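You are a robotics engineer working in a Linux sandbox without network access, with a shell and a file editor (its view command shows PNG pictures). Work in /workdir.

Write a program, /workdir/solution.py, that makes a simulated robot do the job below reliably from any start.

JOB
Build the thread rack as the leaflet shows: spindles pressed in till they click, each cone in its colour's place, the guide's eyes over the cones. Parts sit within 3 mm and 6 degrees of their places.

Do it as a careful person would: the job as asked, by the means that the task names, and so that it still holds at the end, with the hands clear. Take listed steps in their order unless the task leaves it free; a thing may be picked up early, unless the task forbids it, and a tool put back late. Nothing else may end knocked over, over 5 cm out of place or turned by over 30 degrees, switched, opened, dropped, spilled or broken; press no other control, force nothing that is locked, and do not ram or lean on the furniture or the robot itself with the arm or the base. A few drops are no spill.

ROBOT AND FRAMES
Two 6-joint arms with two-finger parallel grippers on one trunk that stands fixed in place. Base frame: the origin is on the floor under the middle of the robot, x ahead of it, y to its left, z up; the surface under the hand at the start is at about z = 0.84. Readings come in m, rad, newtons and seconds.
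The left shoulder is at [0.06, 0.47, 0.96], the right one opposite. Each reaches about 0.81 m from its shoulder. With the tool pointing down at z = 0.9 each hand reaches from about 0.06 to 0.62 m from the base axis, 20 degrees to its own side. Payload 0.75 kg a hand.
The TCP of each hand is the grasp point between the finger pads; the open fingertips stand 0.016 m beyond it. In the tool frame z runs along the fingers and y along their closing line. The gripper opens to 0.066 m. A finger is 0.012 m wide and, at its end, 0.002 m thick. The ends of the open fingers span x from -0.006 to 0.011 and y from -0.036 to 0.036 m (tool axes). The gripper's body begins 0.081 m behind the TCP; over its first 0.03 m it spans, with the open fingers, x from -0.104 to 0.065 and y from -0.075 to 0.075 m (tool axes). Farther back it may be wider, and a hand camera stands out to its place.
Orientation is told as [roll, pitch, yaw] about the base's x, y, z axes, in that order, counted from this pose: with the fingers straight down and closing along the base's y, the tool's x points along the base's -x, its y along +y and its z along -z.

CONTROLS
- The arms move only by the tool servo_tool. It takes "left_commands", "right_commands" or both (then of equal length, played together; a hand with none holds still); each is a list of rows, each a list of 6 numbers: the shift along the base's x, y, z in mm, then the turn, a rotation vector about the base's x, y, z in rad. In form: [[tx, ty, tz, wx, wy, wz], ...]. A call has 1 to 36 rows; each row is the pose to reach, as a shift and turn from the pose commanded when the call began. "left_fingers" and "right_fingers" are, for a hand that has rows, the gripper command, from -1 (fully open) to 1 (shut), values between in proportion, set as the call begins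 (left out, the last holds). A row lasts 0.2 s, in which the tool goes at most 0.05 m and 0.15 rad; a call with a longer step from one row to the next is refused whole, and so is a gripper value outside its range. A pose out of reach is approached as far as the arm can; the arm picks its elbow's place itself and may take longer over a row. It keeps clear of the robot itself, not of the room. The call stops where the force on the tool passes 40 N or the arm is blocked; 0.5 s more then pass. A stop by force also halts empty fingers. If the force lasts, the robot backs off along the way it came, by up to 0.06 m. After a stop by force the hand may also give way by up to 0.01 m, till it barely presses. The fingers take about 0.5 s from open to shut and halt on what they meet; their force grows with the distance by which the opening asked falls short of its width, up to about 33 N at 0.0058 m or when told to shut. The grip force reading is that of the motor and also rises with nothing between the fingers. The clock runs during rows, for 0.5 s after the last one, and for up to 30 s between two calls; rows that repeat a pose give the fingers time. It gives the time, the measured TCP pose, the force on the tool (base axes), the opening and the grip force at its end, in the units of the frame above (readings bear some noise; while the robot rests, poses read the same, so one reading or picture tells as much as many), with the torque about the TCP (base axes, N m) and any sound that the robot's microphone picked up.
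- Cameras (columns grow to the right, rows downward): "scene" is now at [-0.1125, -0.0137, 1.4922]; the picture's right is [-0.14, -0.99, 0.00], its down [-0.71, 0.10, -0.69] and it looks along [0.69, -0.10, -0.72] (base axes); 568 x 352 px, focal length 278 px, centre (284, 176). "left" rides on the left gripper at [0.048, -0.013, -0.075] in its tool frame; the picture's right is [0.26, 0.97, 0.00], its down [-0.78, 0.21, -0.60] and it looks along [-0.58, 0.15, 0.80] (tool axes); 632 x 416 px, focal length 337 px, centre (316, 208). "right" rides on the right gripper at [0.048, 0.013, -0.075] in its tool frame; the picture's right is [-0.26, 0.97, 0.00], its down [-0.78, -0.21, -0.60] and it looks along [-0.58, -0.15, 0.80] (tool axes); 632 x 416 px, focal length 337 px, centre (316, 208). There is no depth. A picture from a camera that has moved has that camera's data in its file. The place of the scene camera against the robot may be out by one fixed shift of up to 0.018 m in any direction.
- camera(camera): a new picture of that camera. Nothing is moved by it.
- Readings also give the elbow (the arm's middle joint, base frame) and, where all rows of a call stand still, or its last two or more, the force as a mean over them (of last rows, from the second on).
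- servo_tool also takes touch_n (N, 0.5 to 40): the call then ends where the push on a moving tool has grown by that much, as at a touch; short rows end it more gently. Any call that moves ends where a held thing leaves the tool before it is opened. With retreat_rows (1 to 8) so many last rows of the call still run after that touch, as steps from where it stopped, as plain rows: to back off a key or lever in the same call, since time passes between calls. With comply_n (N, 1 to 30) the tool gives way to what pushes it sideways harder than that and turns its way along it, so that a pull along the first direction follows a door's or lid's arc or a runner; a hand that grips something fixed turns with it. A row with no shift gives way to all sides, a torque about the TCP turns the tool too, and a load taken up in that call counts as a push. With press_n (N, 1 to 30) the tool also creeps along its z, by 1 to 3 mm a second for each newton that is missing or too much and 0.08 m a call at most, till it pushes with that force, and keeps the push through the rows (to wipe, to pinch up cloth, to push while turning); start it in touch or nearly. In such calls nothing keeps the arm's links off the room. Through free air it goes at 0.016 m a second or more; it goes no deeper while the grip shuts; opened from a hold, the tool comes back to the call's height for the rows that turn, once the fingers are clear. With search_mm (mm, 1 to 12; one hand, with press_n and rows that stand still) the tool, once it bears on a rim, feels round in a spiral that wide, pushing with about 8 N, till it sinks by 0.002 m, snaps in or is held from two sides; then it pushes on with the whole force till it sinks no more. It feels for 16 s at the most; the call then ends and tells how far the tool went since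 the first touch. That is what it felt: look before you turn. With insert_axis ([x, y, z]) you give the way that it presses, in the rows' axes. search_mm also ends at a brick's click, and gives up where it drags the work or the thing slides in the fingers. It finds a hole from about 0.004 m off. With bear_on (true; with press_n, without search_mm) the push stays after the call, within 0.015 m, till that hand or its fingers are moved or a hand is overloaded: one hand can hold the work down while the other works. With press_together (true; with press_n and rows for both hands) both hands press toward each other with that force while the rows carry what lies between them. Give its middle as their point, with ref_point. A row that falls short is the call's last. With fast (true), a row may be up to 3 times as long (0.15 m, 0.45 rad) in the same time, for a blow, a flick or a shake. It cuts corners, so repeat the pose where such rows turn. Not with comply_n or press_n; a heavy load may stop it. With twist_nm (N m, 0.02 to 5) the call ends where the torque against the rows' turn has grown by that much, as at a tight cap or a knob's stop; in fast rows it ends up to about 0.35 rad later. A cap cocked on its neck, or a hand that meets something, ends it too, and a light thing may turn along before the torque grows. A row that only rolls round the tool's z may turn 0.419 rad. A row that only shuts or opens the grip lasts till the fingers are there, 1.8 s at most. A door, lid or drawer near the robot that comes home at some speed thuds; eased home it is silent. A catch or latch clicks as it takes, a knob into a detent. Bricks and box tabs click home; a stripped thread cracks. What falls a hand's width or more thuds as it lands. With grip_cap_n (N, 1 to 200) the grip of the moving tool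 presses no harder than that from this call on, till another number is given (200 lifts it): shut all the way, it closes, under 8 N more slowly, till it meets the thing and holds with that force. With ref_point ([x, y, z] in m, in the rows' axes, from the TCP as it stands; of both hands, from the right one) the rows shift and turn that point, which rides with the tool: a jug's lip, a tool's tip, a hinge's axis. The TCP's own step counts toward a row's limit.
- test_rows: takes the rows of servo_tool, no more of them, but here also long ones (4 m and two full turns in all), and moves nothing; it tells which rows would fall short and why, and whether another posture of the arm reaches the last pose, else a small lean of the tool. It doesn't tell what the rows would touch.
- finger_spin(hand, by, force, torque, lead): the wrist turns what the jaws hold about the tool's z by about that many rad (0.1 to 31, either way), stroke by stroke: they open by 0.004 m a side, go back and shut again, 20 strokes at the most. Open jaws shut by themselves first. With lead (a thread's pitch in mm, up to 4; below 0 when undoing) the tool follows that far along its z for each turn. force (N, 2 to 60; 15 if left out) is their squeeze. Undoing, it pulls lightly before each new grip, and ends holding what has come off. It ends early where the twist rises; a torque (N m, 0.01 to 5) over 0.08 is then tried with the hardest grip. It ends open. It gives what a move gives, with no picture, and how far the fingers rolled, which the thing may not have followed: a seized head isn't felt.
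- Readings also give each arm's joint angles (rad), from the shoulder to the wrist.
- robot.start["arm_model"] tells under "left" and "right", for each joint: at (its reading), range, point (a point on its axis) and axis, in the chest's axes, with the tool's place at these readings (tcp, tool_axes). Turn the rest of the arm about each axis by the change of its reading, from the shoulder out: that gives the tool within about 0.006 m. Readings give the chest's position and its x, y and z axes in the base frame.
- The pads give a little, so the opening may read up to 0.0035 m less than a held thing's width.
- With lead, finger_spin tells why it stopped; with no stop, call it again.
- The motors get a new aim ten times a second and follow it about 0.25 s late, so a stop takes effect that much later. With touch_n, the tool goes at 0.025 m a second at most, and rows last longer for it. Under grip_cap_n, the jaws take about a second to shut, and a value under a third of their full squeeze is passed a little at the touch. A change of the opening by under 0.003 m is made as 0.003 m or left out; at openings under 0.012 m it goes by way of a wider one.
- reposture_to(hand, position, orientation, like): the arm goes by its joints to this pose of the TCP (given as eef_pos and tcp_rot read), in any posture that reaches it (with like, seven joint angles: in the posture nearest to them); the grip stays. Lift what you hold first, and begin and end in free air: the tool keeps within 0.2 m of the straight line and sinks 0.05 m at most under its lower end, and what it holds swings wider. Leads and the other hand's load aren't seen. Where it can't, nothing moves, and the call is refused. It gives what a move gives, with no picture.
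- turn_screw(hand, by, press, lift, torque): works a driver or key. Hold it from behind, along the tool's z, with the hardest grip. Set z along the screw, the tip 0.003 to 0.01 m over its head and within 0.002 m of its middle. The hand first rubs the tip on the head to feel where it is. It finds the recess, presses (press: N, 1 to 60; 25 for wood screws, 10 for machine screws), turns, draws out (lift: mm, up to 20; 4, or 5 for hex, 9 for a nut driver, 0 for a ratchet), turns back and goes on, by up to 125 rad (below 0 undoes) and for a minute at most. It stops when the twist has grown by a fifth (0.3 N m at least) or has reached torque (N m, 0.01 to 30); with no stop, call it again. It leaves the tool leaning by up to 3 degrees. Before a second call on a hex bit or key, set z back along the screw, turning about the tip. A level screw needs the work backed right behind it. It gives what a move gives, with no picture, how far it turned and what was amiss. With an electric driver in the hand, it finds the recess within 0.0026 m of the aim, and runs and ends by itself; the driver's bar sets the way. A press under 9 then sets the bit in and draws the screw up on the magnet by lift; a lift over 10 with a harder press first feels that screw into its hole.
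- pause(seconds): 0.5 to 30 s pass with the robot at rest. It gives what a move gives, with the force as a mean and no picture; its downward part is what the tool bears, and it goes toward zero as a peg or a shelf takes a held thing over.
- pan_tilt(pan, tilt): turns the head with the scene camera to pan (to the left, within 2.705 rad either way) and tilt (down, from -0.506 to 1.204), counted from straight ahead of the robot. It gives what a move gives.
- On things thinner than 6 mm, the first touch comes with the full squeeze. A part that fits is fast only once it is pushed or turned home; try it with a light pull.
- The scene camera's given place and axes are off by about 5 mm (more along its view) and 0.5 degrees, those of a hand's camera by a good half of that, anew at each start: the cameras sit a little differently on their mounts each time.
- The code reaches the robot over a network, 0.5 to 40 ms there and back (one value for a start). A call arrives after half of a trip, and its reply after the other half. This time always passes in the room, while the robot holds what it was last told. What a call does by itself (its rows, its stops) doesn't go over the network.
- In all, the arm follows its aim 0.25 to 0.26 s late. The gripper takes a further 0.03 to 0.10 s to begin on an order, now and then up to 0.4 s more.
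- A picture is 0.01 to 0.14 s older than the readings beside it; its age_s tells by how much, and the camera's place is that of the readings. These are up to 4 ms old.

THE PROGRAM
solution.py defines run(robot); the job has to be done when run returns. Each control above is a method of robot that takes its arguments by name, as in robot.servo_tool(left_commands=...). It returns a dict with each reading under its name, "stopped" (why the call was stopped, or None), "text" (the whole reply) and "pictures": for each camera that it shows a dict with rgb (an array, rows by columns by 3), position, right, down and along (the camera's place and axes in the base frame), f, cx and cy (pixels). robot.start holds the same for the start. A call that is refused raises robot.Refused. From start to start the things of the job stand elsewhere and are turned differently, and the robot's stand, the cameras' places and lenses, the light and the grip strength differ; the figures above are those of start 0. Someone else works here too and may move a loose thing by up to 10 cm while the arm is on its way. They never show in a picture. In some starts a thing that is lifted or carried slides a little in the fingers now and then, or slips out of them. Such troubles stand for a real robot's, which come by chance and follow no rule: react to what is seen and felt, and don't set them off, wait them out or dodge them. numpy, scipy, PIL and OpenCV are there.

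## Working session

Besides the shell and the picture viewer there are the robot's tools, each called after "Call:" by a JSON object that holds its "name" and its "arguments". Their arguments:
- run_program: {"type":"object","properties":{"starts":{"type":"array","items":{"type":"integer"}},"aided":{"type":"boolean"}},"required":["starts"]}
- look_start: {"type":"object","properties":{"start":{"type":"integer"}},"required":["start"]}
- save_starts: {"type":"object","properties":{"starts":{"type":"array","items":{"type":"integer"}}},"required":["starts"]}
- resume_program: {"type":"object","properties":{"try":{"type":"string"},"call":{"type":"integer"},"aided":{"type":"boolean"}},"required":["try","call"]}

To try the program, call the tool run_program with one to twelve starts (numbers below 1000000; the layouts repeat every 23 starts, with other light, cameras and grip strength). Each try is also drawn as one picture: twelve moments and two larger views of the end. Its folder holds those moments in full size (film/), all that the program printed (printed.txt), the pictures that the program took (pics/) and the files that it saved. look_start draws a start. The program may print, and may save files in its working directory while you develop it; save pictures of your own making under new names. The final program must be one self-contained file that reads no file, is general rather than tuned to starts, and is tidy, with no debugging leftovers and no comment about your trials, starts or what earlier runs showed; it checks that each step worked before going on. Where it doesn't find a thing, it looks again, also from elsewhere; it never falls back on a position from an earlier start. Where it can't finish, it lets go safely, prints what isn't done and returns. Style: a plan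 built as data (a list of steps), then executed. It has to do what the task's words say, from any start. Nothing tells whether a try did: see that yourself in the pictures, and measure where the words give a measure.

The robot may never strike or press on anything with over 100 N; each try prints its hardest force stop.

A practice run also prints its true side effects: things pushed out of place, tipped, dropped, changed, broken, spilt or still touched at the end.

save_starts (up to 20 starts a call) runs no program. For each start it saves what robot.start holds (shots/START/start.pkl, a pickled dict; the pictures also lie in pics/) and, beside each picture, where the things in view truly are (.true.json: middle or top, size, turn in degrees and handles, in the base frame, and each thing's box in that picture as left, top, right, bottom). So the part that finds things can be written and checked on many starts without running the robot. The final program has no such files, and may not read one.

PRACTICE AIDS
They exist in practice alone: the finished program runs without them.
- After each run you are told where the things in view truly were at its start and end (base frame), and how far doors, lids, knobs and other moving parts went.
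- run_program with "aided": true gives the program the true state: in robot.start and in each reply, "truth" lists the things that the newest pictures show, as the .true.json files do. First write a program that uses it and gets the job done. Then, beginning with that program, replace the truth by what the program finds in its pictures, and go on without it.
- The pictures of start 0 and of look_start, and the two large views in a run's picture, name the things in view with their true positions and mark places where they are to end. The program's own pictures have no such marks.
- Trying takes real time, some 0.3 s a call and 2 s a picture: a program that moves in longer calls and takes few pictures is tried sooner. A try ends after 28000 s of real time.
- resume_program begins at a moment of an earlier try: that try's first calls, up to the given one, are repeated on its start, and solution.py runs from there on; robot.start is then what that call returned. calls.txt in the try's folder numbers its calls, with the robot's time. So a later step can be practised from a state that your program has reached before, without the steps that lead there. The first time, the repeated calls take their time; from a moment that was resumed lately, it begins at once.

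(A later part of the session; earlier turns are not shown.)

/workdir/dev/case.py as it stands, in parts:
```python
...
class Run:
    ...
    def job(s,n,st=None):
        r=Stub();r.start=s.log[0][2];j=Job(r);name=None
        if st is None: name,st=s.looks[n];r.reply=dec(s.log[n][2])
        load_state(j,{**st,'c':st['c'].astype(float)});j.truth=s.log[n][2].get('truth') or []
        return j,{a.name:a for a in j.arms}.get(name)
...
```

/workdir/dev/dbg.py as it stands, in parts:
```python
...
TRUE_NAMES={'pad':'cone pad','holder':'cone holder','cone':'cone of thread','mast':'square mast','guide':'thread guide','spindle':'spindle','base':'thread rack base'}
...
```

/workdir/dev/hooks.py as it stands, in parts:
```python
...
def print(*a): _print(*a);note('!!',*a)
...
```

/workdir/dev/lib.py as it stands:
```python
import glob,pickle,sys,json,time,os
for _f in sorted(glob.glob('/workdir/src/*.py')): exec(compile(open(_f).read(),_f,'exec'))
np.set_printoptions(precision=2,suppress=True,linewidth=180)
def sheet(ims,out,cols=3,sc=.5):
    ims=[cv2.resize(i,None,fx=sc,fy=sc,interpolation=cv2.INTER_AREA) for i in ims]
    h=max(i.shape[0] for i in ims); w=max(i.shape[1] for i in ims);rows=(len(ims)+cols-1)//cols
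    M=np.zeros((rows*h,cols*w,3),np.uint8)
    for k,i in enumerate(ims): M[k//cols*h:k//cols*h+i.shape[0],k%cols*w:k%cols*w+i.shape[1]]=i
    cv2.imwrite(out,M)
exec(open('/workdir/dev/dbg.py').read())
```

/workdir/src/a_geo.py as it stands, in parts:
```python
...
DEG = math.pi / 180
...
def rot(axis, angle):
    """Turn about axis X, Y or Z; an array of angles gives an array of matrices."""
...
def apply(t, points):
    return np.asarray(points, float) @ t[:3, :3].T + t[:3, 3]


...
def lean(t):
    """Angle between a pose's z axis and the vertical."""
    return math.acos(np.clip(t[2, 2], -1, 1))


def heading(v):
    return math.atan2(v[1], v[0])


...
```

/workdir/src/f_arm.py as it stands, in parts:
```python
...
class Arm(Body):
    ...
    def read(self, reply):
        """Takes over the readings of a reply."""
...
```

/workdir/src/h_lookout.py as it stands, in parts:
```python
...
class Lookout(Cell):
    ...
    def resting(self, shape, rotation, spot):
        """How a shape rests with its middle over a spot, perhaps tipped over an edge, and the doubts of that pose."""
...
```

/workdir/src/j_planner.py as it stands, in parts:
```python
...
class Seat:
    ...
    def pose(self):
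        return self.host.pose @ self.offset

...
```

```bash
cd /workdir && ls bak && for d in bak/*; do echo $d; grep -n -A9 "def set_down" $d/k_handler.py 2>/dev/null | grep -n "let_go\|resting"; done; ./ov.py 030_start43 | tail -12 | cut -c1-250
```

```text
src020
src024
src027
src029
src031
src031b
src031c
src033
bak/src020
9:78-        self.let_go(arm)
bak/src024
9:78-        self.let_go(arm)
bak/src027
7:112-        self.let_go(arm, *self.resting(arm.held.shape, where[:3, :3], middle), about=pose(middle))
bak/src029
7:112-        self.let_go(arm, *self.resting(arm.held.shape, where[:3, :3], middle), about=pose(middle))
bak/src031
7:118-        self.let_go(arm, *self.resting(arm.held.shape, where[:3, :3], middle), about=pose(middle))
bak/src031b
7:118-        self.let_go(arm, *self.resting(arm.held.shape, where[:3, :3], middle), about=pose(middle))
bak/src031c
7:119-        self.let_go(arm, *self.resting(arm.held.shape, where[:3, :3], middle), about=pose(middle))
bak/src033
7:121-        self.let_go(arm, *self.resting(arm.held.shape, where[:3, :3], middle), about=pose(middle))
  105 spindle middle +42/11 L45/72 11s
  150 spindle left +45/11 L40/36 rf.75 11s
  245 pad right +95/18 L0/5 rf.63 rf.58 set_do L0/5 rf.71 rf.69
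  299 pad middle +54/11 L0/5 rf.76
  395 pad left +96/18 L35/5 set_do clear_ L35/5 rf.63 rf.68
  445 holder left +50/11 R36/21 rf.91
  489 holder middle +44/11 R36/21 rf.69
  536 holder right +47/11 R36/21 rf.71
  591 red cone +55/14 R60/62 rf.19 rf.22 rf.62 [the red cone or its place has moved] recove rf.89
  637 yellow cone +46/11 R50/62 rf.84
  685 blue cone +48/11 R50/62
  end L65/185 set_do L70/105?moved search L70/105?moved search L70/105?moved search L70/105?moved search L70/105?moved search L70/105?moved search L70/105?moved search L70/105?moved [the mast could not be fetched] recove L70/105?moved search L70/105?
```

```bash
cd /workdir && cat src/g_cell.py src/f_arm.py
```

```text
# ---------------------------------------------------------------------------
# The work cell: what stands where, and how the arms get about in it
# ---------------------------------------------------------------------------
TRAVEL_ROOM = 22 * MM
PARKED = np.array([0.3, -0.5, 1.65])


class Thing(Body):
    """A thing on the table; depth is how far it must rise to come free of its parent."""

    def __init__(self, belief, name, kind):
        super().__init__(belief, name, kind.shape)
        self.kind, self.depth, self.mounted, self.may_move = kind, 0.0, False, kind.loose
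        self.lost_at, self.seen_close, self.right_way_round = None, False, math.inf

    def put(self, where, deviations, parent=None, about=None):
        super().put(where, deviations, parent, about)
        self.shape = self.kind.shape
        if self.kind.soft and isinstance(parent, Arm):
            self.shape = Squashed(self.shape, self.offset[Y, :3], (parent.width + PADS_GIVE) / parent.grip.width / MM)

    def jolt_doubt(self):
        if isinstance(self.parent, Arm):
            return doubts((4, 1.5, 4), (2, 4, 2)), self.parent.pose
        if self.parent:
            return doubts((1, 1, 3 if self.parent.kind.loose else 0.5), (2, 2, 3)), None
        return doubts((5, 5, 0.5), (0.5, 0.5, 4)), pose(self.middle)


@functools.cache
def hand_skin(side, width):
    """Points all over a hand whose fingers stand this many millimetres apart."""
    finger = np.vstack([s.skin(spacing * MM) for s, spacing in zip(FINGERS[1].solids, (5, 11, 14))])
    finger[:, Y] += width * MM / 2
    body = [s.skin(14 * MM) for s in PALM.solids + CAMERA_CASES[side].solids]
    return np.vstack([finger, finger * [1, -1, 1], *body])


def clearance(arm, q, width, obstacles, load=None):
    """Least distance from the obstacles for each set of joint angles; load is (shape, pose in the tool)."""
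    q = np.atleast_2d(q)
    tools, _, joints = links(arm.shoulder, q + arm.bend(q))
    skin = hand_skin(arm.side, round(width / MM))
    margins = np.minimum(0.07 * norm(skin[:, [X, Z]] - [0.004, 0.016]), 0.008)
    if load:
        skin = np.vstack([skin, apply(load[1], load[0].skin)])
        margins = np.pad(margins, (0, len(skin) - len(margins)))
    hand = skin @ np.swapaxes(tools[:, :3, :3], 1, 2) + tools[:, None, :3, 3]
    room = norm(hand[:, ::8, :2] - arm.shoulder[:2]).min(1) - 0.12
    limb_radii = np.array([ball.solids[0].r for ball in LIMB_BALLS[2:]]) + 0.008
    for points, sizes in ((hand, margins), (LIMB_WEIGHTS[2:] @ joints, limb_radii)):
        low, high = points.min(1), points.max(1)
        for shape, where in obstacles:
            corners, rim = apply(where, shape.corners), 0.03 + sizes.max()
            box = corners.min(0) - rim, corners.max(0) + rim
            near = np.flatnonzero(((high > box[0]) & (low < box[1])).all(1))
            i, k = np.nonzero(((points[near] > box[0]) & (points[near] < box[1])).all(2))
            if len(i):
                np.minimum.at(room, near[i], shape.distance(apply(inverse(where), points[near[i], k])) - sizes[k])
    return np.minimum(room, 0.03)


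def joint_path(arm, corners):
    """Joint angles, a row apart, along straight legs, slow at both ends."""
    fine = np.vstack([corners[:1]] + [np.linspace(a, b, 41)[1:] for a, b in zip(corners, corners[1:])])
    places = links(arm.shoulder, fine)[0][:, :3, 3]
    reach, spin = (0.026, 0.09) if arm.held else (0.034, 0.115)
    rows = np.maximum(norm(np.diff(places, axis=0)) / reach, norm(np.diff(fine, axis=0)) / spin)
    rows = np.r_[0, np.cumsum(rows + 1e-9)]
    ramp = np.arange(1, int(rows[-1]) + 5)
    pace = np.cumsum(np.minimum(1, np.minimum(ramp, ramp[::-1]) / 4))
    return np.array([np.interp(pace / pace[-1] * rows[-1], rows, joint) for joint in fine.T]).T


class Cell:
    """The arms and the things, and free ways among them."""

    def __init__(self, robot):
        self.robot, self.belief = robot, Belief()
        self.arms = [Arm(robot, self.belief, name) for name in SIDES]
        self.arms[0].partner, self.arms[1].partner = self.arms[::-1]
        self.things, self.furniture = [], [(DECK, pose()), (TABLE_TOP, pose((0.4, 0, BOARD_TOP)))]
        self.board = self.add("board", Kind(BOARD, floor=True))
        self.dice = np.random.default_rng(0)

    def add(self, name, kind):
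        self.things.append(Thing(self.belief, name, kind))
        return self.things[-1]

    @property
    def located(self):
        return [thing for thing in self.things if thing.known]

    @property
    def placed(self):
        """The located things, and the missing ones at their likeliest places."""
        return [thing for thing in self.things if thing.offset is not None]

    def obstacles(self, *without):
        return self.furniture + [(thing.shape, thing.pose) for thing in self.placed if thing not in without]

    def detours(self, arm, start, goal):
        """Sets of joint angles to pass through on a way, the plainest first."""
        def raised(q, height, back=0.0):
            return np.clip(arm.angles_for(lifted(backed(arm.tool(q), back), height)), LOWEST, HIGHEST)

        def nudged(q):
            return raised(q, *self.dice.uniform(0, 0.05, 2) * self.dice.integers(0, 2, 2))

        def drawn_back(q, angle):
            return np.clip(q + [0, -angle, 0.6 * angle, 0, 0, 0], LOWEST, HIGHEST)

        yield []
        for height in (0.03, 0.07, 0.12, 0.2):
            yield [raised((start + goal) / 2, height)]
            yield [raised(start, height), raised(goal, height)]
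            yield [drawn_back(start, 3 * height), drawn_back(goal, 3 * height)]
        for _ in range(60):
            vias = [drawn_back(raised(q, self.dice.uniform(0, 0.1)), self.dice.uniform(0, 0.8)) for q in (start, goal)]
            vias = [np.clip(q + self.dice.normal(0, 0.12, 6), LOWEST, HIGHEST) for q in vias]
            yield [nudged(start), *vias, nudged(goal)]

    def route(self, arm, goal, width):
        """A path with room to spare all the way, failing that the roomiest one that is free, or None."""
        obstacles = self.obstacles(arm.held) + arm.partner.solids()
        load = arm.held and (arm.held.shape, inverse(arm.pose) @ arm.held.pose)
        ends = clearance(arm, [arm.q, goal], width, obstacles, load)
        if ends[1] < -1 * MM:
            return None
        best, most = None, 0.0
        for vias in self.detours(arm, arm.q, goal):
            path = joint_path(arm, [arm.q, *vias, goal])
            places = links(arm.shoulder, np.vstack([arm.q, path]))[0][:, :3, 3]
            gone = np.cumsum(norm(np.diff(places, axis=0)))
            needed = np.minimum(TRAVEL_ROOM, np.minimum(ends[0] + 0.15 * gone, ends[1] + 0.15 * (gone[-1] - gone)))
            room = clearance(arm, path, width, obstacles, load) + 2.5 * MM
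            if (room > needed).all():
                return path
            spare = np.min((room - np.minimum(needed, 9 * MM))[room <= needed])
            if spare > most:
                best, most = path, spare
        return best

    def travel(self, arm, goal, opening=None):
        """Takes an arm to these joint angles, after the other arm has made way if need be."""
        width = max(arm.width, opening or 0)
        path = self.route(arm, goal, width)
        if path is None and not arm.partner.held and self.park(arm.partner):
            path = self.route(arm, goal, width)
        if path is None:
            raise Trouble(f"the {arm.name} arm has no free way")
        arm.follow(path, opening)

    def park(self, arm):
        """Draws an arm back to its own side. Tells whether it had to move."""
        goal = np.r_[PARKED * [arm.side, 1, 1], np.clip(arm.q[3], -0.6, 0.6), 1.0, arm.q[5]]
        if norm(goal[:3] - arm.q[:3]) < 0.1:
            return False
        path = self.route(arm, np.clip(goal, LOWEST, HIGHEST), arm.width)
        if path is None:
            raise Trouble(f"the {arm.name} arm has no free way back")
        arm.follow(path)
        return True

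    def make_way(self, arm, q, width):
        """Parks the other arm if it is idle and near where this one is about to work."""
        if not arm.partner.held and clearance(arm, q, width, arm.partner.solids()).min() < 20 * MM:
            self.park(arm.partner)


# ---------------------------------------------------------------------------
# An arm: its calibration, and moves that allow for the softness and friction of its joints
# ---------------------------------------------------------------------------
class Trouble(Exception):
    """A step did not go as meant."""


JOINT_SIGNS = {"left": np.array([-1, 1, 1, -1, 1, -1]), "right": np.ones(6)}
JOINT_OFFSET_DOUBT = np.full(6, 0.025)
JOINT_SAG_DOUBT = np.array([0, 0.004, 0.005, 0.03, 0.03, 0.03])
JOINT_PLAY_DOUBT = np.array([0, 0, 0, 0.008, 0.008, 0.008])
NEARBY_DOUBT = doubts(0.7, 0.25)
SAG = np.array([0, 0.0036, 0.0033, 0.018, 0.014, 0.0])
FRICTION = np.array([0.005, 0.004, 0.004, 0.005, 0.005, 0.005])
LOAD_FRICTION = np.array([0, 0.0018, 0.0018, 0, 0, 0])
SOFTNESS = np.array([0.0036, 0.0036, 0.0033, 0.018, 0.014, 0.014])


class Arm(Body):
    """Its pose is where the tool truly is; q are the joint angles as read."""
    known = True

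    def __init__(self, robot, belief, name):
        super().__init__(belief, name)
        self.robot, self.side = robot, SIDES[name]
        self.shoulder = SHOULDER * [1, self.side, 1]
        self.errors = belief.add(np.r_[JOINT_OFFSET_DOUBT, JOINT_SAG_DOUBT, JOINT_PLAY_DOUBT])
        belief.fade(self.part, 0, np.diag(NEARBY_DOUBT ** 2))
        self.fingers = {side: Body(belief, "finger", FINGERS[side], 1.0 * MM) for side in (1, -1)}
        self.q = self.planned = self.aim = self.held = self.grip = self.partner = self.way_out = None
        self.trim, self.heard, self.pose_key, self.last_pose = np.zeros(3), "", None, None
        self.read(robot.start)
        self.camera = Body(belief, name)
        self.camera.put(self.pose @ camera_mount(self.side), doubts((2, 2, 3.5), 0.35), self)

    # -- calibration --
    def error_terms(self, q):
        load = weight_torques(self.shoulder, q)
        return np.stack([np.ones_like(load), load, np.tanh(load / 0.05)], -2)

    def bend(self, q):
        return (self.error_terms(q) * self.belief.value[self.errors].reshape(3, 6)).sum(-2)

    def tool(self, q):
        return links(self.shoulder, q + self.bend(q))[0] @ small_move(self.belief.value[self.part])

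    def angles_for(self, poses):
        true = joint_angles(self.shoulder, np.asarray(poses) @ inverse(small_move(self.belief.value[self.part])))
        return true - self.bend(true - self.bend(true))

    @property
    def pose(self):
        key = (self.q.tobytes(), self.belief.value[self.part.start:self.errors.stop].tobytes())
        if key != self.pose_key:
            self.pose_key, self.last_pose = key, self.tool(self.q)
        return self.last_pose

    def sway(self):
        out = np.zeros((6, len(self.belief.value)))
        twists = joint_twists(self.shoulder, self.q + self.bend(self.q))
        out[:, self.errors] = np.tile(twists.T, 3) * self.error_terms(self.q).ravel()
        out[:, self.part] = adjoint(self.pose)
        return out

    def jolt_doubt(self):
        return doubts(2.5, 0.6), None

    def read(self, reply):
        """Takes over the readings of a reply."""
        rotation = Rotation.from_euler("xyz", reply[self.name + "_tcp_rot"]).as_matrix() @ TOOL_DOWN
        q = joint_angles(self.shoulder, pose(reply[self.name + "_eef_pos"], rotation))
        if self.q is not None:
            self.belief.fade(self.part, math.exp(-norm(q - self.q) / 0.8 - 0.003), np.diag(NEARBY_DOUBT ** 2))
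        self.q, self.width, self.force = q, reply[self.name + "_gripper_width"], np.array(reply[self.name + "_force"])
        for side, finger in self.fingers.items():
            finger.put(self.pose @ pose((0, side * self.width / 2, 0)), doubts((0.1, 0.3, 0.1), 0.2), self)

    def solids(self, q=None, width=None):
        """(shape, pose) of the palm, the camera's case, the limbs and, last, the two fingers."""
        q, width = self.q if q is None else q, self.width if width is None else width
        tool, _, points = links(self.shoulder, q + self.bend(q))
        return ([(PALM, tool), (CAMERA_CASES[self.side], tool)]
                + [(ball, pose(at)) for ball, at in zip(LIMB_BALLS, LIMB_WEIGHTS @ points)]
                + [(FINGERS[side], tool @ pose((0, side * width / 2, 0))) for side in (1, -1)])

    # -- moves --
    def take_reply(self, reply):
        self.read(reply)
        self.partner.read(reply)
        self.heard += str(reply.get("heard") or "")
        return reply

    def lead(self, q, way):
        """How far a joint's aim must lie beyond q for it to stay (way 0) or to move (way 1 or -1)."""
        load = weight_torques(self.shoulder, q)
        return -SAG * load + way * (FRICTION + LOAD_FRICTION * np.abs(load))

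    def reset_aim(self):
        """Makes the aim known again after a call that left it open. The tool must be in free air."""
        aim = self.q + self.lead(self.q, 0)
        tool = links(self.shoulder, aim)[0]
        angles = Rotation.from_matrix(tool[:3, :3] @ TOOL_DOWN).as_euler("xyz")
        self.take_reply(self.robot.reposture_to(
            hand=self.name, position=tool[:3, 3].tolist(), orientation=angles.tolist(),
            like=np.insert(aim * JOINT_SIGNS[self.name], 2, 0).tolist()))
        self.aim, self.planned = tool, self.q

    def send(self, aims, opening=None):
        """Plays tool poses as rows, in as many calls as they need."""
        poses = [self.aim]
        for aim in aims:
            step = gap(poses[-1], aim)
            poses += between(poses[-1], aim, int(max(norm(step[:3]) / 0.048, norm(step[3:]) / 0.125)) + 1)
        fingers = {} if opening is None else {self.name + "_fingers": float(np.clip(1 - 2 * opening / WIDEST, -1, 1))}
        poses.pop(0)
        while poses:
            rows = np.array([gap(self.aim, p) for p in poses[:36]]) * [1000, 1000, 1000, 1, 1, 1]
            rows = rows[:np.argmax(np.r_[norm(rows[:, 3:]) > 1.6, True])]
            reply = self.take_reply(self.robot.servo_tool(**{self.name + "_commands": rows.tolist()}, **fingers))
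            if reply["stopped"]:
                self.aim, self.planned = links(self.shoulder, self.q)[0], self.q
                raise Trouble(f"the {self.name} arm was stopped: {reply['stopped']}")
            if "out of reach" in reply["text"]:
                self.aim, self.planned = links(self.shoulder, self.q + self.lead(self.q, 0))[0], self.q
                raise Trouble(f"the {self.name} arm fell short")
            self.aim, poses = poses[len(rows) - 1], poses[len(rows):]

    def follow(self, path, opening=None):
        """Goes through closely spaced joint angles without looking at the readings on the way."""
        ways = np.tanh(np.diff(path, axis=0, prepend=[self.q]) / 0.002)
        self.send(links(self.shoulder, path + self.lead(path, ways))[0], opening)
        self.planned, self.trim = path[-1], np.zeros(3)

    def slide(self, goal, opening=None):
        """Moves the tool along a straight line, slowly, in one go."""
        start = self.tool(self.planned)
        count = int(norm(gap(start, goal) * [1, 1, 1, 0.15, 0.15, 0.15]) / (8 * MM)) + 1
        self.follow(self.reachable(between(start, goal, count)), opening)

    def reachable(self, poses):
        q = self.angles_for(poses)
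        if joint_room(q).min() < -0.04:
            raise Trouble(f"the {self.name} arm does not reach")
        return q

    def step(self, goal):
        """One short move that also takes out what the last one missed. The waist would stick on a
        small turn and then jump, so the wrist makes up for it."""
        plan, aim = self.reachable(goal), moved(goal, self.trim)
        q, behind = self.angles_for(aim), (plan - self.q) * (LOAD_FRICTION > 0)
        way = np.tanh((plan - self.planned) / 0.001 + (behind - np.clip(behind, -0.003, 0.003)) / 0.003)
        off = q[0] - self.q[0]
        way[0] = 0.6 * np.sign(off) * (abs(off) > 0.006)
        if not way[0]:
            sideways = np.cross(UP, apply(aim, [0, 0, -HAND]) - self.shoulder)
            q = self.angles_for(moved(aim, 0, np.cross(aim[:3, Z], sideways) * off / HAND))
        self.send([links(self.shoulder, q + self.lead(q, way))[0]])
        self.planned, miss = plan, goal[:3, 3] - self.pose[:3, 3]
        if not way[0]:
            self.trim = np.clip(self.trim + 0.5 * miss, -5 * MM, 5 * MM)
        return miss

    def glide(self, goal, stride):
        """Moves the tool along a straight line in corrected steps. False if something holds it up."""
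        start = self.tool(self.planned)
        way = goal[:3, 3] - start[:3, 3]
        for target in between(start, goal, int(norm(way) / stride) + 1):
            lag = self.step(target) @ unit(way)
            if lag > 11 * MM or (lag > 4 * MM and self.force[Z] * unit(way)[Z] < -7):
                return False
        return True

    def settle(self, goal, play):
        """Takes out what is left of a miss; play is what may stay of it, along x, y and z."""
        for _ in range(3):
            if norm((goal[:3, 3] - self.pose[:3, 3]) / play) > 1:
                self.step(goal)

    def push(self, tool, point, force):
        """Bears straight down through a point, with the tool kept over this pose."""
        q = self.reachable(lifted(tool, self.pose[Z, 3] - tool[Z, 3]))
        torques = joint_twists(self.shoulder, q) @ np.r_[-force * UP, np.cross(point, -force * UP)]
        self.send([links(self.shoulder, q + self.lead(q, 0) + SOFTNESS * torques)[0]] * 2)
        self.planned, self.trim = self.q, np.zeros(3)

    def set_fingers(self, opening):
        self.send([self.aim] * 4, opening)

    @property
    def gripping(self):
        return self.width > (0.55 * self.grip.width - 1) * MM

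    @property
    def clicked(self):
        return self.heard.rfind("snap") > self.heard.rfind("pop")
```

```bash
cd /workdir && grep -n "set_down" runs/030_start43/detail.txt | tail -3; n=$(grep -n "set_down" runs/030_start43/detail.txt | tail -1 | cut -d: -f1); sed -n "$((n-2)),$((n+45))p" runs/030_start43/detail.txt | cut -c1-330
```

```text
157:  > set_down #179 56.3s 
289:  > set_down #328 37.0s 
640:  > set_down #713 55.7s 
      step l z 870.0 miss [ 0.4  0.5 -1.4] F [0.3 0.2 3.3] w 11.0
#713 look left 6.1s boa94/32 bas79/71[-1 2 0] red94/75[-2 1 0] pad76/14[-1 2 -8] gui77/139[-1 2 0] mas50/223[5 2 27] fin96/78 fin82/78 
  > set_down #713 55.7s 
  > plan_legs #713 2.4s mast L70/105(1.2)+R80/170(1.6)
#715 look left 5.7s bas78/167[-1 2 0] red94/22[-2 1 0] yel72/22[-2 2 0] pad93/58[-2 2 1] pad83/29[-1 2 -8] mas39/145[6 1 26] fin97/78 fin72/78 LOST: mast
  > grasp #716 19.5s False mast w 34.1 F 0
#719 look head 2.5s boa97/177 bas84/133 red87/105[-2 1 0] yel85/95[-2 2 0] blu85/89[-2 1 0] pad85/33[-2 2 1] pad82/34[-2 2 1] pad93/18[-1 2 -8] gui90/153[-1 2 0] mas74/112[1 -4 27] 
  > search #719 11.8s 
  > plan_legs #719 1.8s mast L70/105(1.1)+R80/170(1.6)
#721 look left 5.1s bas76/173[-1 2 0] red94/72[-2 1 0] yel83/26[-2 2 0] pad90/67[-2 2 1] pad92/27[-1 2 -8] mas33/147[1 -1 27] fin96/78 fin84/78 LOST: mast
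  > grasp #722 16.7s False mast w 34.1 F 0
#724 look head 2.2s boa97/177 bas84/132 red87/105[-2 1 0] yel85/93[-2 2 0] blu85/90[-2 1 0] pad85/34[-2 2 1] pad82/34[-2 2 1] pad93/18[-1 2 -8] gui91/153[-1 2 0] mas73/110[1 -4 27] 
  > search #724 7.6s 
  > plan_legs #724 2.0s mast L70/105(1.1)+R80/170(1.6)
#726 look left 5.4s bas76/118[-1 2 0] red94/75[-2 2 0] yel86/23[-2 2 0] pad91/63[-2 2 1] pad80/26[-1 2 -8] mas23/146[1 -4 27] fin96/78 fin83/78 LOST: mast
  > grasp #727 17.5s False mast w 34.1 F 0
#729 look head 1.6s boa97/178 bas84/132 red87/105[-2 2 0] yel85/94[-2 2 0] blu85/90[-2 1 0] pad85/34[-2 2 1] pad82/34[-2 2 1] pad93/18[-1 2 -8] gui90/153[-1 2 0] mas72/111[1 -4 27] 
  > search #729 6.9s 
  > plan_legs #729 2.1s mast L70/105(1.1)+R80/170(1.6)
#731 look left 6.0s bas75/124[-1 2 0] red95/79[-2 2 0] yel85/27[-2 2 0] pad90/66[-2 2 1] pad87/29[-1 2 -8] mas24/146[1 -4 27] fin96/78 fin86/78 LOST: mast
  > grasp #732 21.0s False mast w 34.1 F 0
#734 look head 1.4s boa97/178 bas84/132 red87/106[-2 2 0] yel85/94[-2 2 0] blu85/90[-2 1 0] pad86/34[-2 2 1] pad82/34[-2 2 1] pad94/18[-1 2 -8] gui91/153[-2 2 0] mas72/113[1 -4 26] 
  > search #734 7.4s 
  > plan_legs #734 1.9s mast L70/105(1.1)+R80/170(1.6)
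#736 look left 6.2s bas87/123[0 2 0] red91/78[-2 2 0] yel93/26[-2 2 0] pad86/65[-1 2 1] pad80/29[0 2 -8] mas34/146[0 -1 26] fin96/78 fin84/78 LOST: mast
  > grasp #737 18.5s False mast w 34.1 F 0
#739 look head 1.7s boa98/169 bas89/96 red84/104[-2 2 0] yel83/95[-2 2 0] blu84/89[-2 1 0] pad88/37[-1 2 1] pad84/35[-1 2 1] pad96/16[0 2 -8] gui91/153[-2 2 0] mas64/110[1 -1 26] 
  > search #739 6.9s 
  > plan_legs #739 1.9s mast L70/105(1.1)+R75/170(1.5)
#741 look left 5.4s bas90/124[0 2 1] red94/54[-2 2 0] yel92/18[-2 2 0] pad94/53[-1 2 1] pad88/27[0 2 -8] mas33/147[1 1 26] fin96/78 fin83/78 LOST: mast
  > grasp #742 17.7s False mast w 34.1 F 0
#744 look head 2.0s boa98/169 bas88/100 red83/106[-2 2 0] yel83/96[-2 2 0] blu84/89[-2 1 1] pad88/36[-1 2 1] pad85/35[-1 2 2] pad97/17[0 2 -8] gui90/153[-2 2 0] mas75/112[1 -3 26] 
  > search #744 7.4s 
  > plan_legs #744 1.8s mast L70/105(1.1)+R75/170(1.5)
#746 look left 5.9s bas91/126[0 2 1] red89/74[-2 2 0] yel94/19[-2 2 0] pad87/64[-1 2 1] pad84/26[0 2 -8] mas31/146[0 -1 26] fin97/78 fin86/78 LOST: mast
  > grasp #747 19.5s False mast w 34.1 F 0
#749 look head 2.0s boa98/168 bas87/106 red84/107[-2 2 0] yel83/96[-2 2 0] blu82/90[-2 1 1] pad88/37[-1 2 1] pad86/36[-1 2 2] pad97/17[0 2 -8] gui91/153[-2 2 0] mas75/113[0 -3 26] 
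  > search #749 6.2s 
  > plan_legs #749 1.8s mast L70/105(1.1)+R75/170(1.5)
#751 look left 4.9s bas94/82[0 2 1] red92/76[-2 2 0] yel93/20[-2 2 0] pad89/64[-1 2 1] pad81/26[0 2 -8] mas23/147[0 -3 26] fin96/78 fin86/78 LOST: mast
  > grasp #752 18.8s False mast w 34.1 F 0
!! mast, socket: the mast could not be fetched
  > recover #754 1.5s 
#755 look head 1.7s boa98/131 bas85/84[0 2 1] red84/82[-2 2 0] yel82/94[-2 2 0] blu82/89[-2 1 1] pad88/36[-1 2 1] pad86/36[-1 2 2] gui90/150[-2 2 0] mas75/30[0 -4 26] 
  > plan_legs #755 1.6s mast L70/105(1.1)+R75/170(1.5)
#757 look left 5.3s bas90/126[0 2 1] red88/76[-2 2 0] yel93/23[-2 2 0] pad89/63[-1 2 1] pad86/27[0 2 -8] mas40/147[0 -1 27] fin96/78 fin85/78 
#759 look left 4.9s bas85/109[0 2 1] red92/70[-2 2 0] pad98/16[-1 2 1] mas24/150[0 -1 27] fin97/78 fin86/78 LOST: mast
  > grasp #760 25.2s False mast w 34.1 F 0
```

```bash
cd /workdir && cat dev/case.py dev/v13.py; sed -n 630,640p runs/030_start43/detail.txt | cut -c1-300; diff <(grep -A22 "def resting" bak/src029/h_lookout.py) <(grep -A22 "def resting" src/h_lookout.py)
```

```text
exec(open('/workdir/dev/lib.py').read());exec(open('/workdir/dev/state.py').read())
class Stub:
    class Refused(Exception): pass
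    def camera(s,camera): return s.reply
def dec(r):
    r=dict(r);r['pictures']={c:{**p,'rgb':cv2.imdecode(p['rgb'],1)} for c,p in r['pictures'].items()};return r
class Run:
    def __init__(s,name):
        s.d=glob.glob('/workdir/runs/'+name)[0];s.name=s.d.split('/')[-1]
        s.log=pickle.load(open(s.d+'/log.pkl','rb'));s.looks=pickle.load(open(s.d+'/looks.pkl','rb')) if os.path.exists(s.d+'/looks.pkl') else {}
        s.marks=pickle.load(open(s.d+'/states.pkl','rb'))
    def job(s,n,st=None):
        r=Stub();r.start=s.log[0][2];j=Job(r);name=None
        if st is None: name,st=s.looks[n];r.reply=dec(s.log[n][2])
        load_state(j,{**st,'c':st['c'].astype(float)});j.truth=s.log[n][2].get('truth') or []
        return j,{a.name:a for a in j.arms}.get(name)
def line(j,v,least=12):
    def terr(t):
        e=truth_error(t,j.truth) if isinstance(t,Thing) else None
        return '' if e is None else '[far]' if norm(e[0])>60 else str(e[0].round().astype(int)).replace('  ',' ').replace('[ ','[')
    return ' '.join('%s%d/%d%s'%(t.name[:3],100*v.sights[t][0],v.sights[t][1],terr(t)) for t in j.things+j.fingers if v.sights.get(t,(0,0))[1]>=least and t.name!='stand')+' '+' '.join('-'+t.name[:3] for t in j.things if not t.known)
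exec(open('/workdir/dev/case.py').read())
# v13.py out run:step ... : rod candidates (with an extra lost rod), true or phantom
out=[]
def novelty(j,v,shape,where):
    tr=v.trace(shape,where,j.blockers(v));p,n,_,_=v.lay_out(tr,where)
    if not len(p): return 0,0
    P,N=[],[]
    for b in j.located+(j.fingers if v.arm else []):
        t=v.trace(b.shape,b.pose,j.blockers(v,b))
        if len(t.points): a,c,_,_=v.lay_out(t,b.pose);P.append(a);N.append(c)
    P,N=np.vstack(P),np.vstack(N);ap=p[:,None]-P
    ex=((norm(ap)<16)&(np.abs((ap*N).sum(-1))<1.5)&(np.abs(n@N.T)>.95)).any(1)
    o,c=v.nearest_edges(p,n,1.5);s=np.minimum(1,1.5*c)*np.exp(-.5*(o/.8)**2)
    return 1-ex.mean(),(s*~ex).sum()/max(s.sum(),1e-6)
for a in sys.argv[2:]:
    name,rng=a.split(':');R=Run(name);lo,hi,st=map(int,rng.split(','))
    for n in [n for n in sorted(R.looks) if lo<=n<=hi][::st]:
        j,arm=R.job(n);v=j.snapshot(arm)
        b=[x for x in j.truth if 'board' in x['name']]
        lying={nm:[x for x in j.truth if x['name']==TRUE_NAMES[nm] and 60<x['tilt']<120 and x['centre'][2]<.885] for nm in('mast','spindle')}
        for t in j.things:
            if t.name in lying and t.offset is not None and t.parent is None: t.offset=None
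        j.study(v,j.placed+(j.fingers if arm else []));j.balance(v)
        for nm,kind in(('mast',MAST_KIND),('spindle',SPINDLE_KIND)):
            t=j.add(nm,kind);c=j.candidates(v,[t]);j.things.pop();got=False
            for k,(r,w,d) in enumerate(c):
                if r<.35: continue
                m=apply(w,kind.shape.middle);true=any(norm(m-x['centre'])<.015 for x in lying[nm]);got|=true
                e=dict(run=name,n=n,cam=v.camera.name,kind=nm,r=r,m=m,w=w,true=true,nov=novelty(j,v,kind.shape,w));out.append(e)
                print(name,n,v.camera.name,nm,'TRUE ' if true else 'false','%.2f'%r,(m*1000).round(),'nov %.2f %.2f'%e['nov'],flush=True)
            for x in lying[nm]:
                if not got and (j.floor_numbers(v,np.array([x["centre"]])+np.array([[0,0,0],[.03,0,0],[-.03,0,0],[0,.03,0],[0,-.03,0]]))>0).mean()>.5: print(name,n,v.camera.name,nm,'MISSED',flush=True)
pickle.dump(out,open(sys.argv[1],'wb'))
      step l z 880.8 miss [ 0.8 -1.4  0.7] F [-0.6 -0.4 -4.6] w 11.0
#702 look left 1.6s boa99/24 bas75/189[-1 2 0] red87/42[-1 1 0] blu94/47[-1 1 0] pad81/26[-2 2 1] pad79/31[-1 1 -8] gui73/69[-1 2 0] mas91/184[-1 2 0] fin94/65 fin60/70 
  > plan_legs #702 10.1s mast L64/185(1.9)+L75/105(1.3)+R80/170(1.6)
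#705 look left 1.2s gui73/86[-1 2 0] mas87/181[-2 2 -1] fin93/65 fin53/70 
      step l z 886.5 miss [-0.4 -0.1  1.1] F [ 0.2 -0.2  1.9] w 11.0
      step l z 882.4 miss [-0.3 -0.8  0.7] F [ 0.5 -1.5  1.8] w 11.0
      step l z 878.2 miss [-0.5 -0.9  0.3] F [ 1.2 -0.4  1.5] w 11.0
      step l z 874.1 miss [0.3 0.5 0. ] F [ 0.6 -0.7  1.9] w 11.0
      step l z 870.0 miss [ 0.4  0.5 -1.4] F [0.3 0.2 3.3] w 11.0
#713 look left 6.1s boa94/32 bas79/71[-1 2 0] red94/75[-2 1 0] pad76/14[-1 2 -8] gui77/139[-1 2 0] mas50/223[5 2 27] fin96/78 fin82/78 
  > set_down #713 55.7s 
2,3c2,3
<         """How a shape rests with its middle over a spot, and the doubts of that pose."""
<         corners, height, deviations = (shape.corners - shape.middle) @ rotation.T, TABLE, RESTING_DOUBT
---
>         """How a shape rests with its middle over a spot, perhaps tipped over an edge, and the doubts of that pose."""
>         points, height, deviations = (shape.skin - shape.middle) @ rotation.T, TABLE, RESTING_DOUBT
6,11c6,10
<                 far_corner = floor.shape.solids[0].corners.max(0)
<                 local, top = apply(inverse(floor.pose), [*spot[:2], TABLE])[:2], floor.pose[Z, 3] + far_corner[Z]
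<                 axis = np.argmax(np.abs(local) - far_corner[:2])
<                 outside, outward = abs(local[axis]) - far_corner[axis], floor.pose[:3, axis] * np.sign(local[axis])
<                 reach = -(corners @ outward).min()
<                 if outside < 0:
---
>                 far_corner, back = floor.shape.solids[0].corners.max(0), inverse(floor.pose)
>                 top = floor.pose[Z, 3] + far_corner[Z]
>                 low = np.vstack([np.zeros(3), points[points[:, Z] <= points[:, Z].min() + abs(top - height)]])
>                 outside = (np.abs(apply(back, low + [*spot[:2], top])) - far_corner)[:, :2].max(1)
>                 if outside[0] < 0:
13,16c12,17
<                 elif outside < reach - 2 * MM:
<                     tip = turn(np.cross(UP, outward) * math.atan2(top - height, reach + outside))
<                     rotation, corners = tip @ rotation, corners @ tip.T
<                 if -8 * MM < outside < reach + 6 * MM:
---
>                 elif outside.min() < -2 * MM:
>                     outward = -unit(low[outside < 0].mean(0) * [1, 1, 0])
>                     span = (low @ outward).max() - (low[outside < 0] @ outward).max()
>                     tip = turn(np.cross(UP, outward) * math.atan2(top - height, span))
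>                     rotation, points = tip @ rotation, points @ tip.T
>                 if outside[0] > -8 * MM and outside.min() < 6 * MM:
18c19
<         return pose([*spot[:2], height - corners[:, Z].min()] - rotation @ shape.middle, rotation), deviations
---
>         return pose([*spot[:2], height - points[:, Z].min()] - rotation @ shape.middle, rotation), deviations
20,23c21,23
<     def ground(self, view, kind):
<         """The pixels of a grid over the area of a kind, and whether the view shows each spot unhidden."""
<         xs, ys = (np.arange(*ends, GRID) for ends in kind.area.T)
<         height = kind.anchor[Z] if kind.stances else kind.girth / 2
---
>     def uncovered(self, view, points):
>         """Which points of a grid a view shows, if the floors are taken to hide nothing."""
>         return view.unhidden(points, self.blockers(view, *[thing for thing in self.things if thing.kind.floor]))
```

```bash
cd /workdir && cat src/c_kit.py | head -110; cat dev/state.py
```

```text
# ---------------------------------------------------------------------------
# The kit. Each shape has its origin in the middle of its foot.
# ---------------------------------------------------------------------------
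TABLE = 0.84
BOARD_TOP = TABLE + 11 * MM
BOARD_HALF = np.array([150, 360]) * MM
TABLE_AREA = np.array([[-210, -600], [280, 600]]) * MM
STAND_PLACES = [(-95, 180), (0, 180), (95, 180)]
MAST_BLOCK_PLACE = (50, 325)
BASE_TOP = 18
HOLE_PLACES = {"left": (-22, 85), "middle": (-22, 0), "right": (-22, -85)}
SOCKET_PLACE = (42, 0)


def round_shape(solids, rims):
    return Shape(solids, [circle(z, r) for z, r in rims], solids)


def make_base():
    slab = (-60, 60, -125, 125, 0, BASE_TOP)
    x = SOCKET_PLACE[0]
    socket = (x - 13.7, x + 13.7, -13.7, 13.7, BASE_TOP, 44)
    edges = block_edges(*slab) + block_edges(*socket) + rectangle(x - 6.6, x + 6.6, -6.6, 6.6, 44)
    return Shape([block(*slab), block(*socket)], edges + [circle(BASE_TOP, 5.35, at) for at in HOLE_PLACES.values()])


def make_guide():
    hub, bar = (-10.7, 10.7, -10.7, 10.7, 0, 21.7), (-4.5, 4.5, -91.3, 91.3, 0.5, 11.5)
    solids, edges = [block(*hub), block(*bar)], block_edges(*hub) + block_edges(*bar)
    for _, y in HOLE_PLACES.values():
        solids += [Frustum(1.5, 8.4, 4.5, 8.4, 5, (-64, y)), block(-56, -4.5, y - 1.3, y + 1.3, 1.7, 4.3)]
        edges += [circle(3, 8.9, (-64, y)), circle(3, 4.6, (-64, y))]
    return Shape(solids, edges)


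BOARD = Shape([block(-150, 150, -360, 360, -11, 0)], rectangle(-148.3, 148.3, -358.3, 358.3, 0))
TABLE_TOP = Shape([block(-212, 470, -610, 610, -100, -11)])
BARE_TABLE = Shape([block(-190, 195, -570, 570, -100, -11)])
STAND = round_shape([Frustum(0, 13.9, 19.5, 13.9)], [(0, 13.9), (19.5, 13.9)])
MAST_BLOCK = Shape([block(-20, 20, -20, 20, 0, 29.5)], block_edges(-20, 20, -20, 20, 0, 29.5))
LEAFLET = Shape([Hull([(x, y, z) for y in (-235, 235) for x, z in ((195, -11), (330, 275), (400, 275), (400, -11))])])
BASE = make_base()
GUIDE = make_guide()
SPINDLE = round_shape([Frustum(0, 5, 84, 5), Frustum(84, 5, 90, 3.4)], [(0, 5), (84, 5), (90, 3.4)])
PAD = round_shape([Frustum(0, 27.9, 9, 27.9, 5.6)], [(0, 27.9), (9, 27.9), (9, 5.6), (0, 5.6)])
HOLDER = round_shape([Frustum(0, 18.9, 36, 14.5, 5.55)], [(0, 18.9), (36, 14.5), (36, 5.55), (0, 5.55)])
CONE = round_shape([Frustum(0, 23.5, 9.5, 22.4), Frustum(9.5, 27.7, 97, 19), Frustum(97, 10.3, 106, 9.5, 6.9)],
                   [(0, 23.5), (9.5, 27.7), (97, 19), (97, 10.3), (106, 9.5), (106, 6.9), (0, 20.9)])
MAST = Shape([block(-6, 6, -6, 6, 0, 196), block(-4.5, 4.5, -4.5, 4.5, 196, 200)],
             block_edges(-6, 6, -6, 6, 0, 196) + rectangle(-4.5, 4.5, -4.5, 4.5, 200))

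# ---------------------------------------------------------------------------
# The robot's build
# ---------------------------------------------------------------------------
SIDES = {"left": 1, "right": -1}
SHOULDER = np.array([0.06, 0.47, 0.96])
UPPER_ARM, FOREARM, HAND = np.array([0.06, 0.0, 0.3]), 0.3, 0.1997
WRIST_TO_TOOL = rot(Y, math.pi / 2)
LOWEST = np.array([-2.0, -1.5, 0.42, -2.97, 0.14, -2.97])
HIGHEST = np.array([2.0, 1.15, 2.7, 2.97, 2.1, 2.97])
WIDEST = 66 * MM
PADS_GIVE = 1.3 * MM
DECK = Shape([block(-200, 220, -700, 700, 600, 835)])
CAMERA_AXES = np.array([[-0.2562, 0.9666, 0], [-0.7758, -0.2056, -0.5965], [-0.5766, -0.1528, 0.8026]]).T


def make_finger(side):
    """One finger in the tool's axes, with the gripper shut."""
    def mirrored(points):
        return [(x, side * y, z) for x, y, z in points]

    a, b, inner, lower, outer = mirrored([(9.54, 0.32, 16.35), (-0.56, -0.05, 15.44), (18.75, 5.7, -35),
                                          (-18.54, 4.93, -35), (20.12, 21.91, -35)])
    blade = [a, b, inner, lower, outer] + mirrored([(-0.5, 1.5, 15.4), (-18.5, 21.9, -35)])
    root = mirrored((x, y, z) for x, z in ((19, -35), (27.5, -45), (28.8, -52), (24, -59), (-18.5, -35), (-24, -59))
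                    for y in (1.6 - 0.1 * z, 7 - 0.43 * z))
    slide = mirrored(itertools.product((-22, 20), (3, 34), (-59, -83)))
    return Shape([Hull(blade), Hull(root), Hull(slide)], [segment(a, b, 6), segment(b, lower), segment(a, outer)])


FINGERS = {side: make_finger(side) for side in (1, -1)}
PALM = Shape([block(-30, 26, -75, 75, -111, -83), block(-30, 30, -30, 30, -175, -111),
              Hull([(x, y, z) for y in (-23, 23) for x, z in ((-102, -95), (-112, -117), (-100, -135), (-70, -150),
                                                               (-30, -150), (-30, -111))])])
CAMERA_CASES = {side: Shape([block(26, 67, -side * 27, -side * 2, -102, -74)]) for side in (1, -1)}
LIMB_SHARES = np.array([0, 0.3, 0.55, 0.8, 1, 1.2, 1.35, 1.5, 1.65, 1.78, 1.9, 2, 2.2])
LIMB_WEIGHTS = np.clip(1 - np.abs(LIMB_SHARES[:, None] - np.arange(4)), 0, 1)
LIMB_BALLS = [Shape([Ball(r)]) for r in (90, 60, 60, 65, 70, 55, 40, 40, 45, 55, 55, 50, 45)]


def camera_mount(side):
    """Where a hand's camera is meant to sit, in the tool's axes."""
    mirror = np.diag([1, -side, 1])
    axes = Rotation.from_matrix(mirror @ CAMERA_AXES @ np.diag([-side, 1, 1])).as_matrix()
    return pose((0.048, -side * 0.013, -0.075), axes)


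def links(shoulder, q):
    """For joint angles (..., 6): the tool's pose, the joints' axes, and shoulder, elbow, wrist and TCP."""
    q = np.asarray(q, float)
    upper = rot(Z, q[..., 0]) @ rot(Y, q[..., 1])
    fore = upper @ rot(Y, q[..., 2] - math.pi / 2) @ rot(X, q[..., 3])
    hand = fore @ rot(Y, q[..., 4]) @ rot(X, q[..., 5])
    elbow = shoulder + upper @ UPPER_ARM
    wrist = elbow + fore[..., X] * FOREARM
    tool = np.zeros(q.shape[:-1] + (4, 4))
    tool[..., :3, :3], tool[..., :3, 3], tool[..., 3, 3] = hand @ WRIST_TO_TOOL, wrist + hand[..., X] * HAND, 1
    zero = np.zeros_like(elbow)
    axes = np.stack([zero + UP, upper[..., Y], upper[..., Y], fore[..., X], fore[..., Y], hand[..., X]], -2)
    return tool, axes, np.stack([zero + shoulder, elbow, wrist, tool[..., :3, 3]], -2)
def dump_state(job):
    bodies=[job.head]+job.things+job.fingers+[a.camera for a in job.arms];allb=bodies+job.arms
    ix=lambda b:None if b is None else allb.index(b)
    return dict(v=job.belief.value.copy(),c=job.belief.cov.copy(),b=[(b.offset,ix(b.parent),(b.missing,getattr(b,'depth',0),getattr(b,'mounted',0),b.may_move,getattr(b,'lost_at',None))) for b in bodies],
      a=[(a.q,a.aim,a.planned,ix(a.held),a.width) for a in job.arms],g=[a.held.kind.grips.index(a.grip) if a.held else None for a in job.arms],m=[(k.part,k.place,ix(t)) for k,t in job.done.items()],f=[p for _,p in job.furniture])
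def load_state(job,s):
    bodies=[job.head]+job.things+job.fingers+[a.camera for a in job.arms];allb=bodies+job.arms
    ob=lambda i:None if i is None else allb[i]
    job.belief.value,job.belief.cov=s['v'].copy(),s['c'].copy()
    for b,(o,p,c) in zip(bodies,s['b']): b.offset,b.parent=o,ob(p);b.missing,b.depth,b.mounted=c[:3];b.may_move=c[3] if len(c)>3 else b.may_move;b.lost_at=c[4] if len(c)>4 else None
    for a,(q,aim,e,h,w) in zip(job.arms,s['a']): a.q,a.aim,a.planned,a.held,a.width=q,aim,e,ob(h),w
    job.done={Step(a,b):ob(i) for a,b,i in s.get('m',[])}
    for a,g in zip(job.arms,s.get('g',[])): a.grip=None if g is None else a.held.kind.grips[g]
    for a in job.arms:
        if a.held and a.grip and a.held.kind.soft: a.held.shape=Squashed(a.held.kind.shape,a.held.offset[Y,:3],(a.width+PADS_GIVE)/a.grip.width/MM)
    job.furniture[1:]=list(zip([TABLE_TOP,LEAFLET],s['f'][-2:]))
```

```bash
cd /workdir/dev && export OMP_NUM_THREADS=1 OPENBLAS_NUM_THREADS=1 && cat > /tmp/q1.py <<'E'
exec(open('/workdir/dev/case.py').read())
R=Run('030_start43');j,arm=R.job(713)
m=j.mast;print(m.middle,lean(m.pose)/DEG)
tr=[x for x in j.truth if x['name']==TRUE_NAMES['mast']][0];print(tr['centre'],tr['tilt'])
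h=heading(m.pose[:3,Z])
w,d=j.resting(m.shape,rot(Z,h)@rot(Y,math.pi/2),np.array(tr['centre']))
print(apply(w,m.shape.middle),lean(w)/DEG,d)
E
python3 /tmp/q1.py; python3 v13.py /tmp/o.pkl 030_start43:713,735,1 2>&1 | tail -40
```

```text
[0.47 0.1  0.88] 104.7825799339097
[0.476, 0.103, 0.857] 90
[0.48 0.1  0.86] 90.0 [0.01 0.01 0.   0.01 0.01 0.17]
030_start43 713 left mast false 0.35 [368. 106. 857.] nov 1.00 1.00
030_start43 713 left spindle false 0.61 [399. 105. 878.] nov 1.00 1.00
030_start43 713 left spindle false 0.54 [425. 104. 880.] nov 1.00 1.00
030_start43 713 left spindle false 0.52 [403. 104. 880.] nov 1.00 1.00
030_start43 713 left spindle false 0.36 [429. 106. 856.] nov 1.00 1.00
030_start43 715 left mast TRUE  0.62 [475. 105. 857.] nov 1.00 1.00
030_start43 715 left mast TRUE  0.56 [475. 105. 857.] nov 1.00 1.00
030_start43 715 left spindle false 0.57 [488. 104. 880.] nov 1.00 1.00
030_start43 715 left spindle false 0.54 [490. 104. 878.] nov 1.00 1.00
030_start43 719 scene mast TRUE  0.82 [463. 105. 857.] nov 0.83 0.85
030_start43 719 scene spindle false 0.60 [516. 103. 856.] nov 0.74 0.69
030_start43 719 scene spindle false 0.50 [425. 103. 856.] nov 0.90 0.91
030_start43 719 scene spindle false 0.50 [483. 102. 856.] nov 0.92 0.95
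030_start43 719 scene spindle false 0.45 [651. 126. 856.] nov 0.26 0.27
030_start43 721 left mast TRUE  0.54 [463. 105. 857.] nov 1.00 1.00
030_start43 721 left mast TRUE  0.48 [463. 105. 857.] nov 1.00 1.00
030_start43 721 left spindle false 0.57 [485. 104. 879.] nov 1.00 1.00
030_start43 721 left spindle false 0.56 [487. 104. 878.] nov 1.00 1.00
030_start43 724 scene mast TRUE  0.81 [463. 105. 857.] nov 0.85 0.86
030_start43 724 scene spindle false 0.57 [584.  79. 874.] nov 0.78 0.77
030_start43 724 scene spindle false 0.51 [425. 100. 856.] nov 0.90 0.91
030_start43 724 scene spindle false 0.49 [490. 102. 856.] nov 0.83 0.90
030_start43 724 scene spindle false 0.45 [651. 126. 856.] nov 0.26 0.31
030_start43 726 left mast false 0.52 [461. 105. 857.] nov 1.00 1.00
030_start43 726 left mast false 0.46 [461. 105. 857.] nov 1.00 1.00
030_start43 726 left mast MISSED
030_start43 726 left spindle false 0.43 [522. 116. 856.] nov 1.00 1.00
030_start43 729 scene mast TRUE  0.86 [474. 105. 857.] nov 0.85 0.85
030_start43 729 scene spindle false 0.59 [483. 105. 856.] nov 0.92 0.98
030_start43 729 scene spindle false 0.56 [583.  79. 874.] nov 0.79 0.75
030_start43 729 scene spindle false 0.51 [425. 101. 856.] nov 0.90 0.90
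030_start43 729 scene spindle false 0.42 [651. 126. 856.] nov 0.24 0.26
030_start43 731 left mast TRUE  0.52 [462. 105. 857.] nov 1.00 1.00
030_start43 731 left mast TRUE  0.46 [462. 105. 857.] nov 1.00 1.00
030_start43 731 left spindle false 0.59 [484. 104. 879.] nov 1.00 1.00
030_start43 731 left spindle false 0.58 [486. 104. 878.] nov 1.00 1.00
030_start43 734 scene mast TRUE  0.87 [474. 105. 857.] nov 0.85 0.85
030_start43 734 scene spindle false 0.55 [425. 103. 856.] nov 0.88 0.87
030_start43 734 scene spindle false 0.49 [487. 102. 856.] nov 0.92 0.96
030_start43 734 scene spindle false 0.37 [650. 137. 856.] nov 0.28 0.29
```

```bash
cd /workdir/dev && export OMP_NUM_THREADS=1 OPENBLAS_NUM_THREADS=1 && cat t3.py; awk 'length>120{print FILENAME": "FNR}' ../src/*.py
```

```text
exec(open('/workdir/dev/tw.py').read())
def show(l):
    if l.cost==np.inf: return 'NONE'
    h=l.hold
    return '%s%d/%d(%.1f)'%(l.arm.name[0].upper(),math.acos(-h.pose[2,2])/DEG+.5,h.grip.spot[2],l.cost)+('*' if h.pose[2,0]<-.01 else '')
for s in map(int,sys.argv[1:]):
    j=true_world(s);out=[];t0=time.time()
    for step in PLAN:
        seat=j.seat(step);ts=[t for t in j.things if t.name==step.part and t not in j.done.values()]
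        ways=[(j.plan_legs(t,seat),t) for t in ts if t.known] if os.environ.get('ONLY',step.part)==step.part else []
        legs,t=min(ways,key=lambda w:cost_of(w[0]),default=([],ts[0]));j.done[step]=t
        if legs: out.append(step.part[:3]+':'+'+'.join(map(show,legs)))
        t.put(seat.pose,doubts(0,0),seat.host)
    print(s,(j.board.pose[:2,3]*100).round(),'%.0fs'%(time.time()-t0),' '.join(out),flush=True)
```

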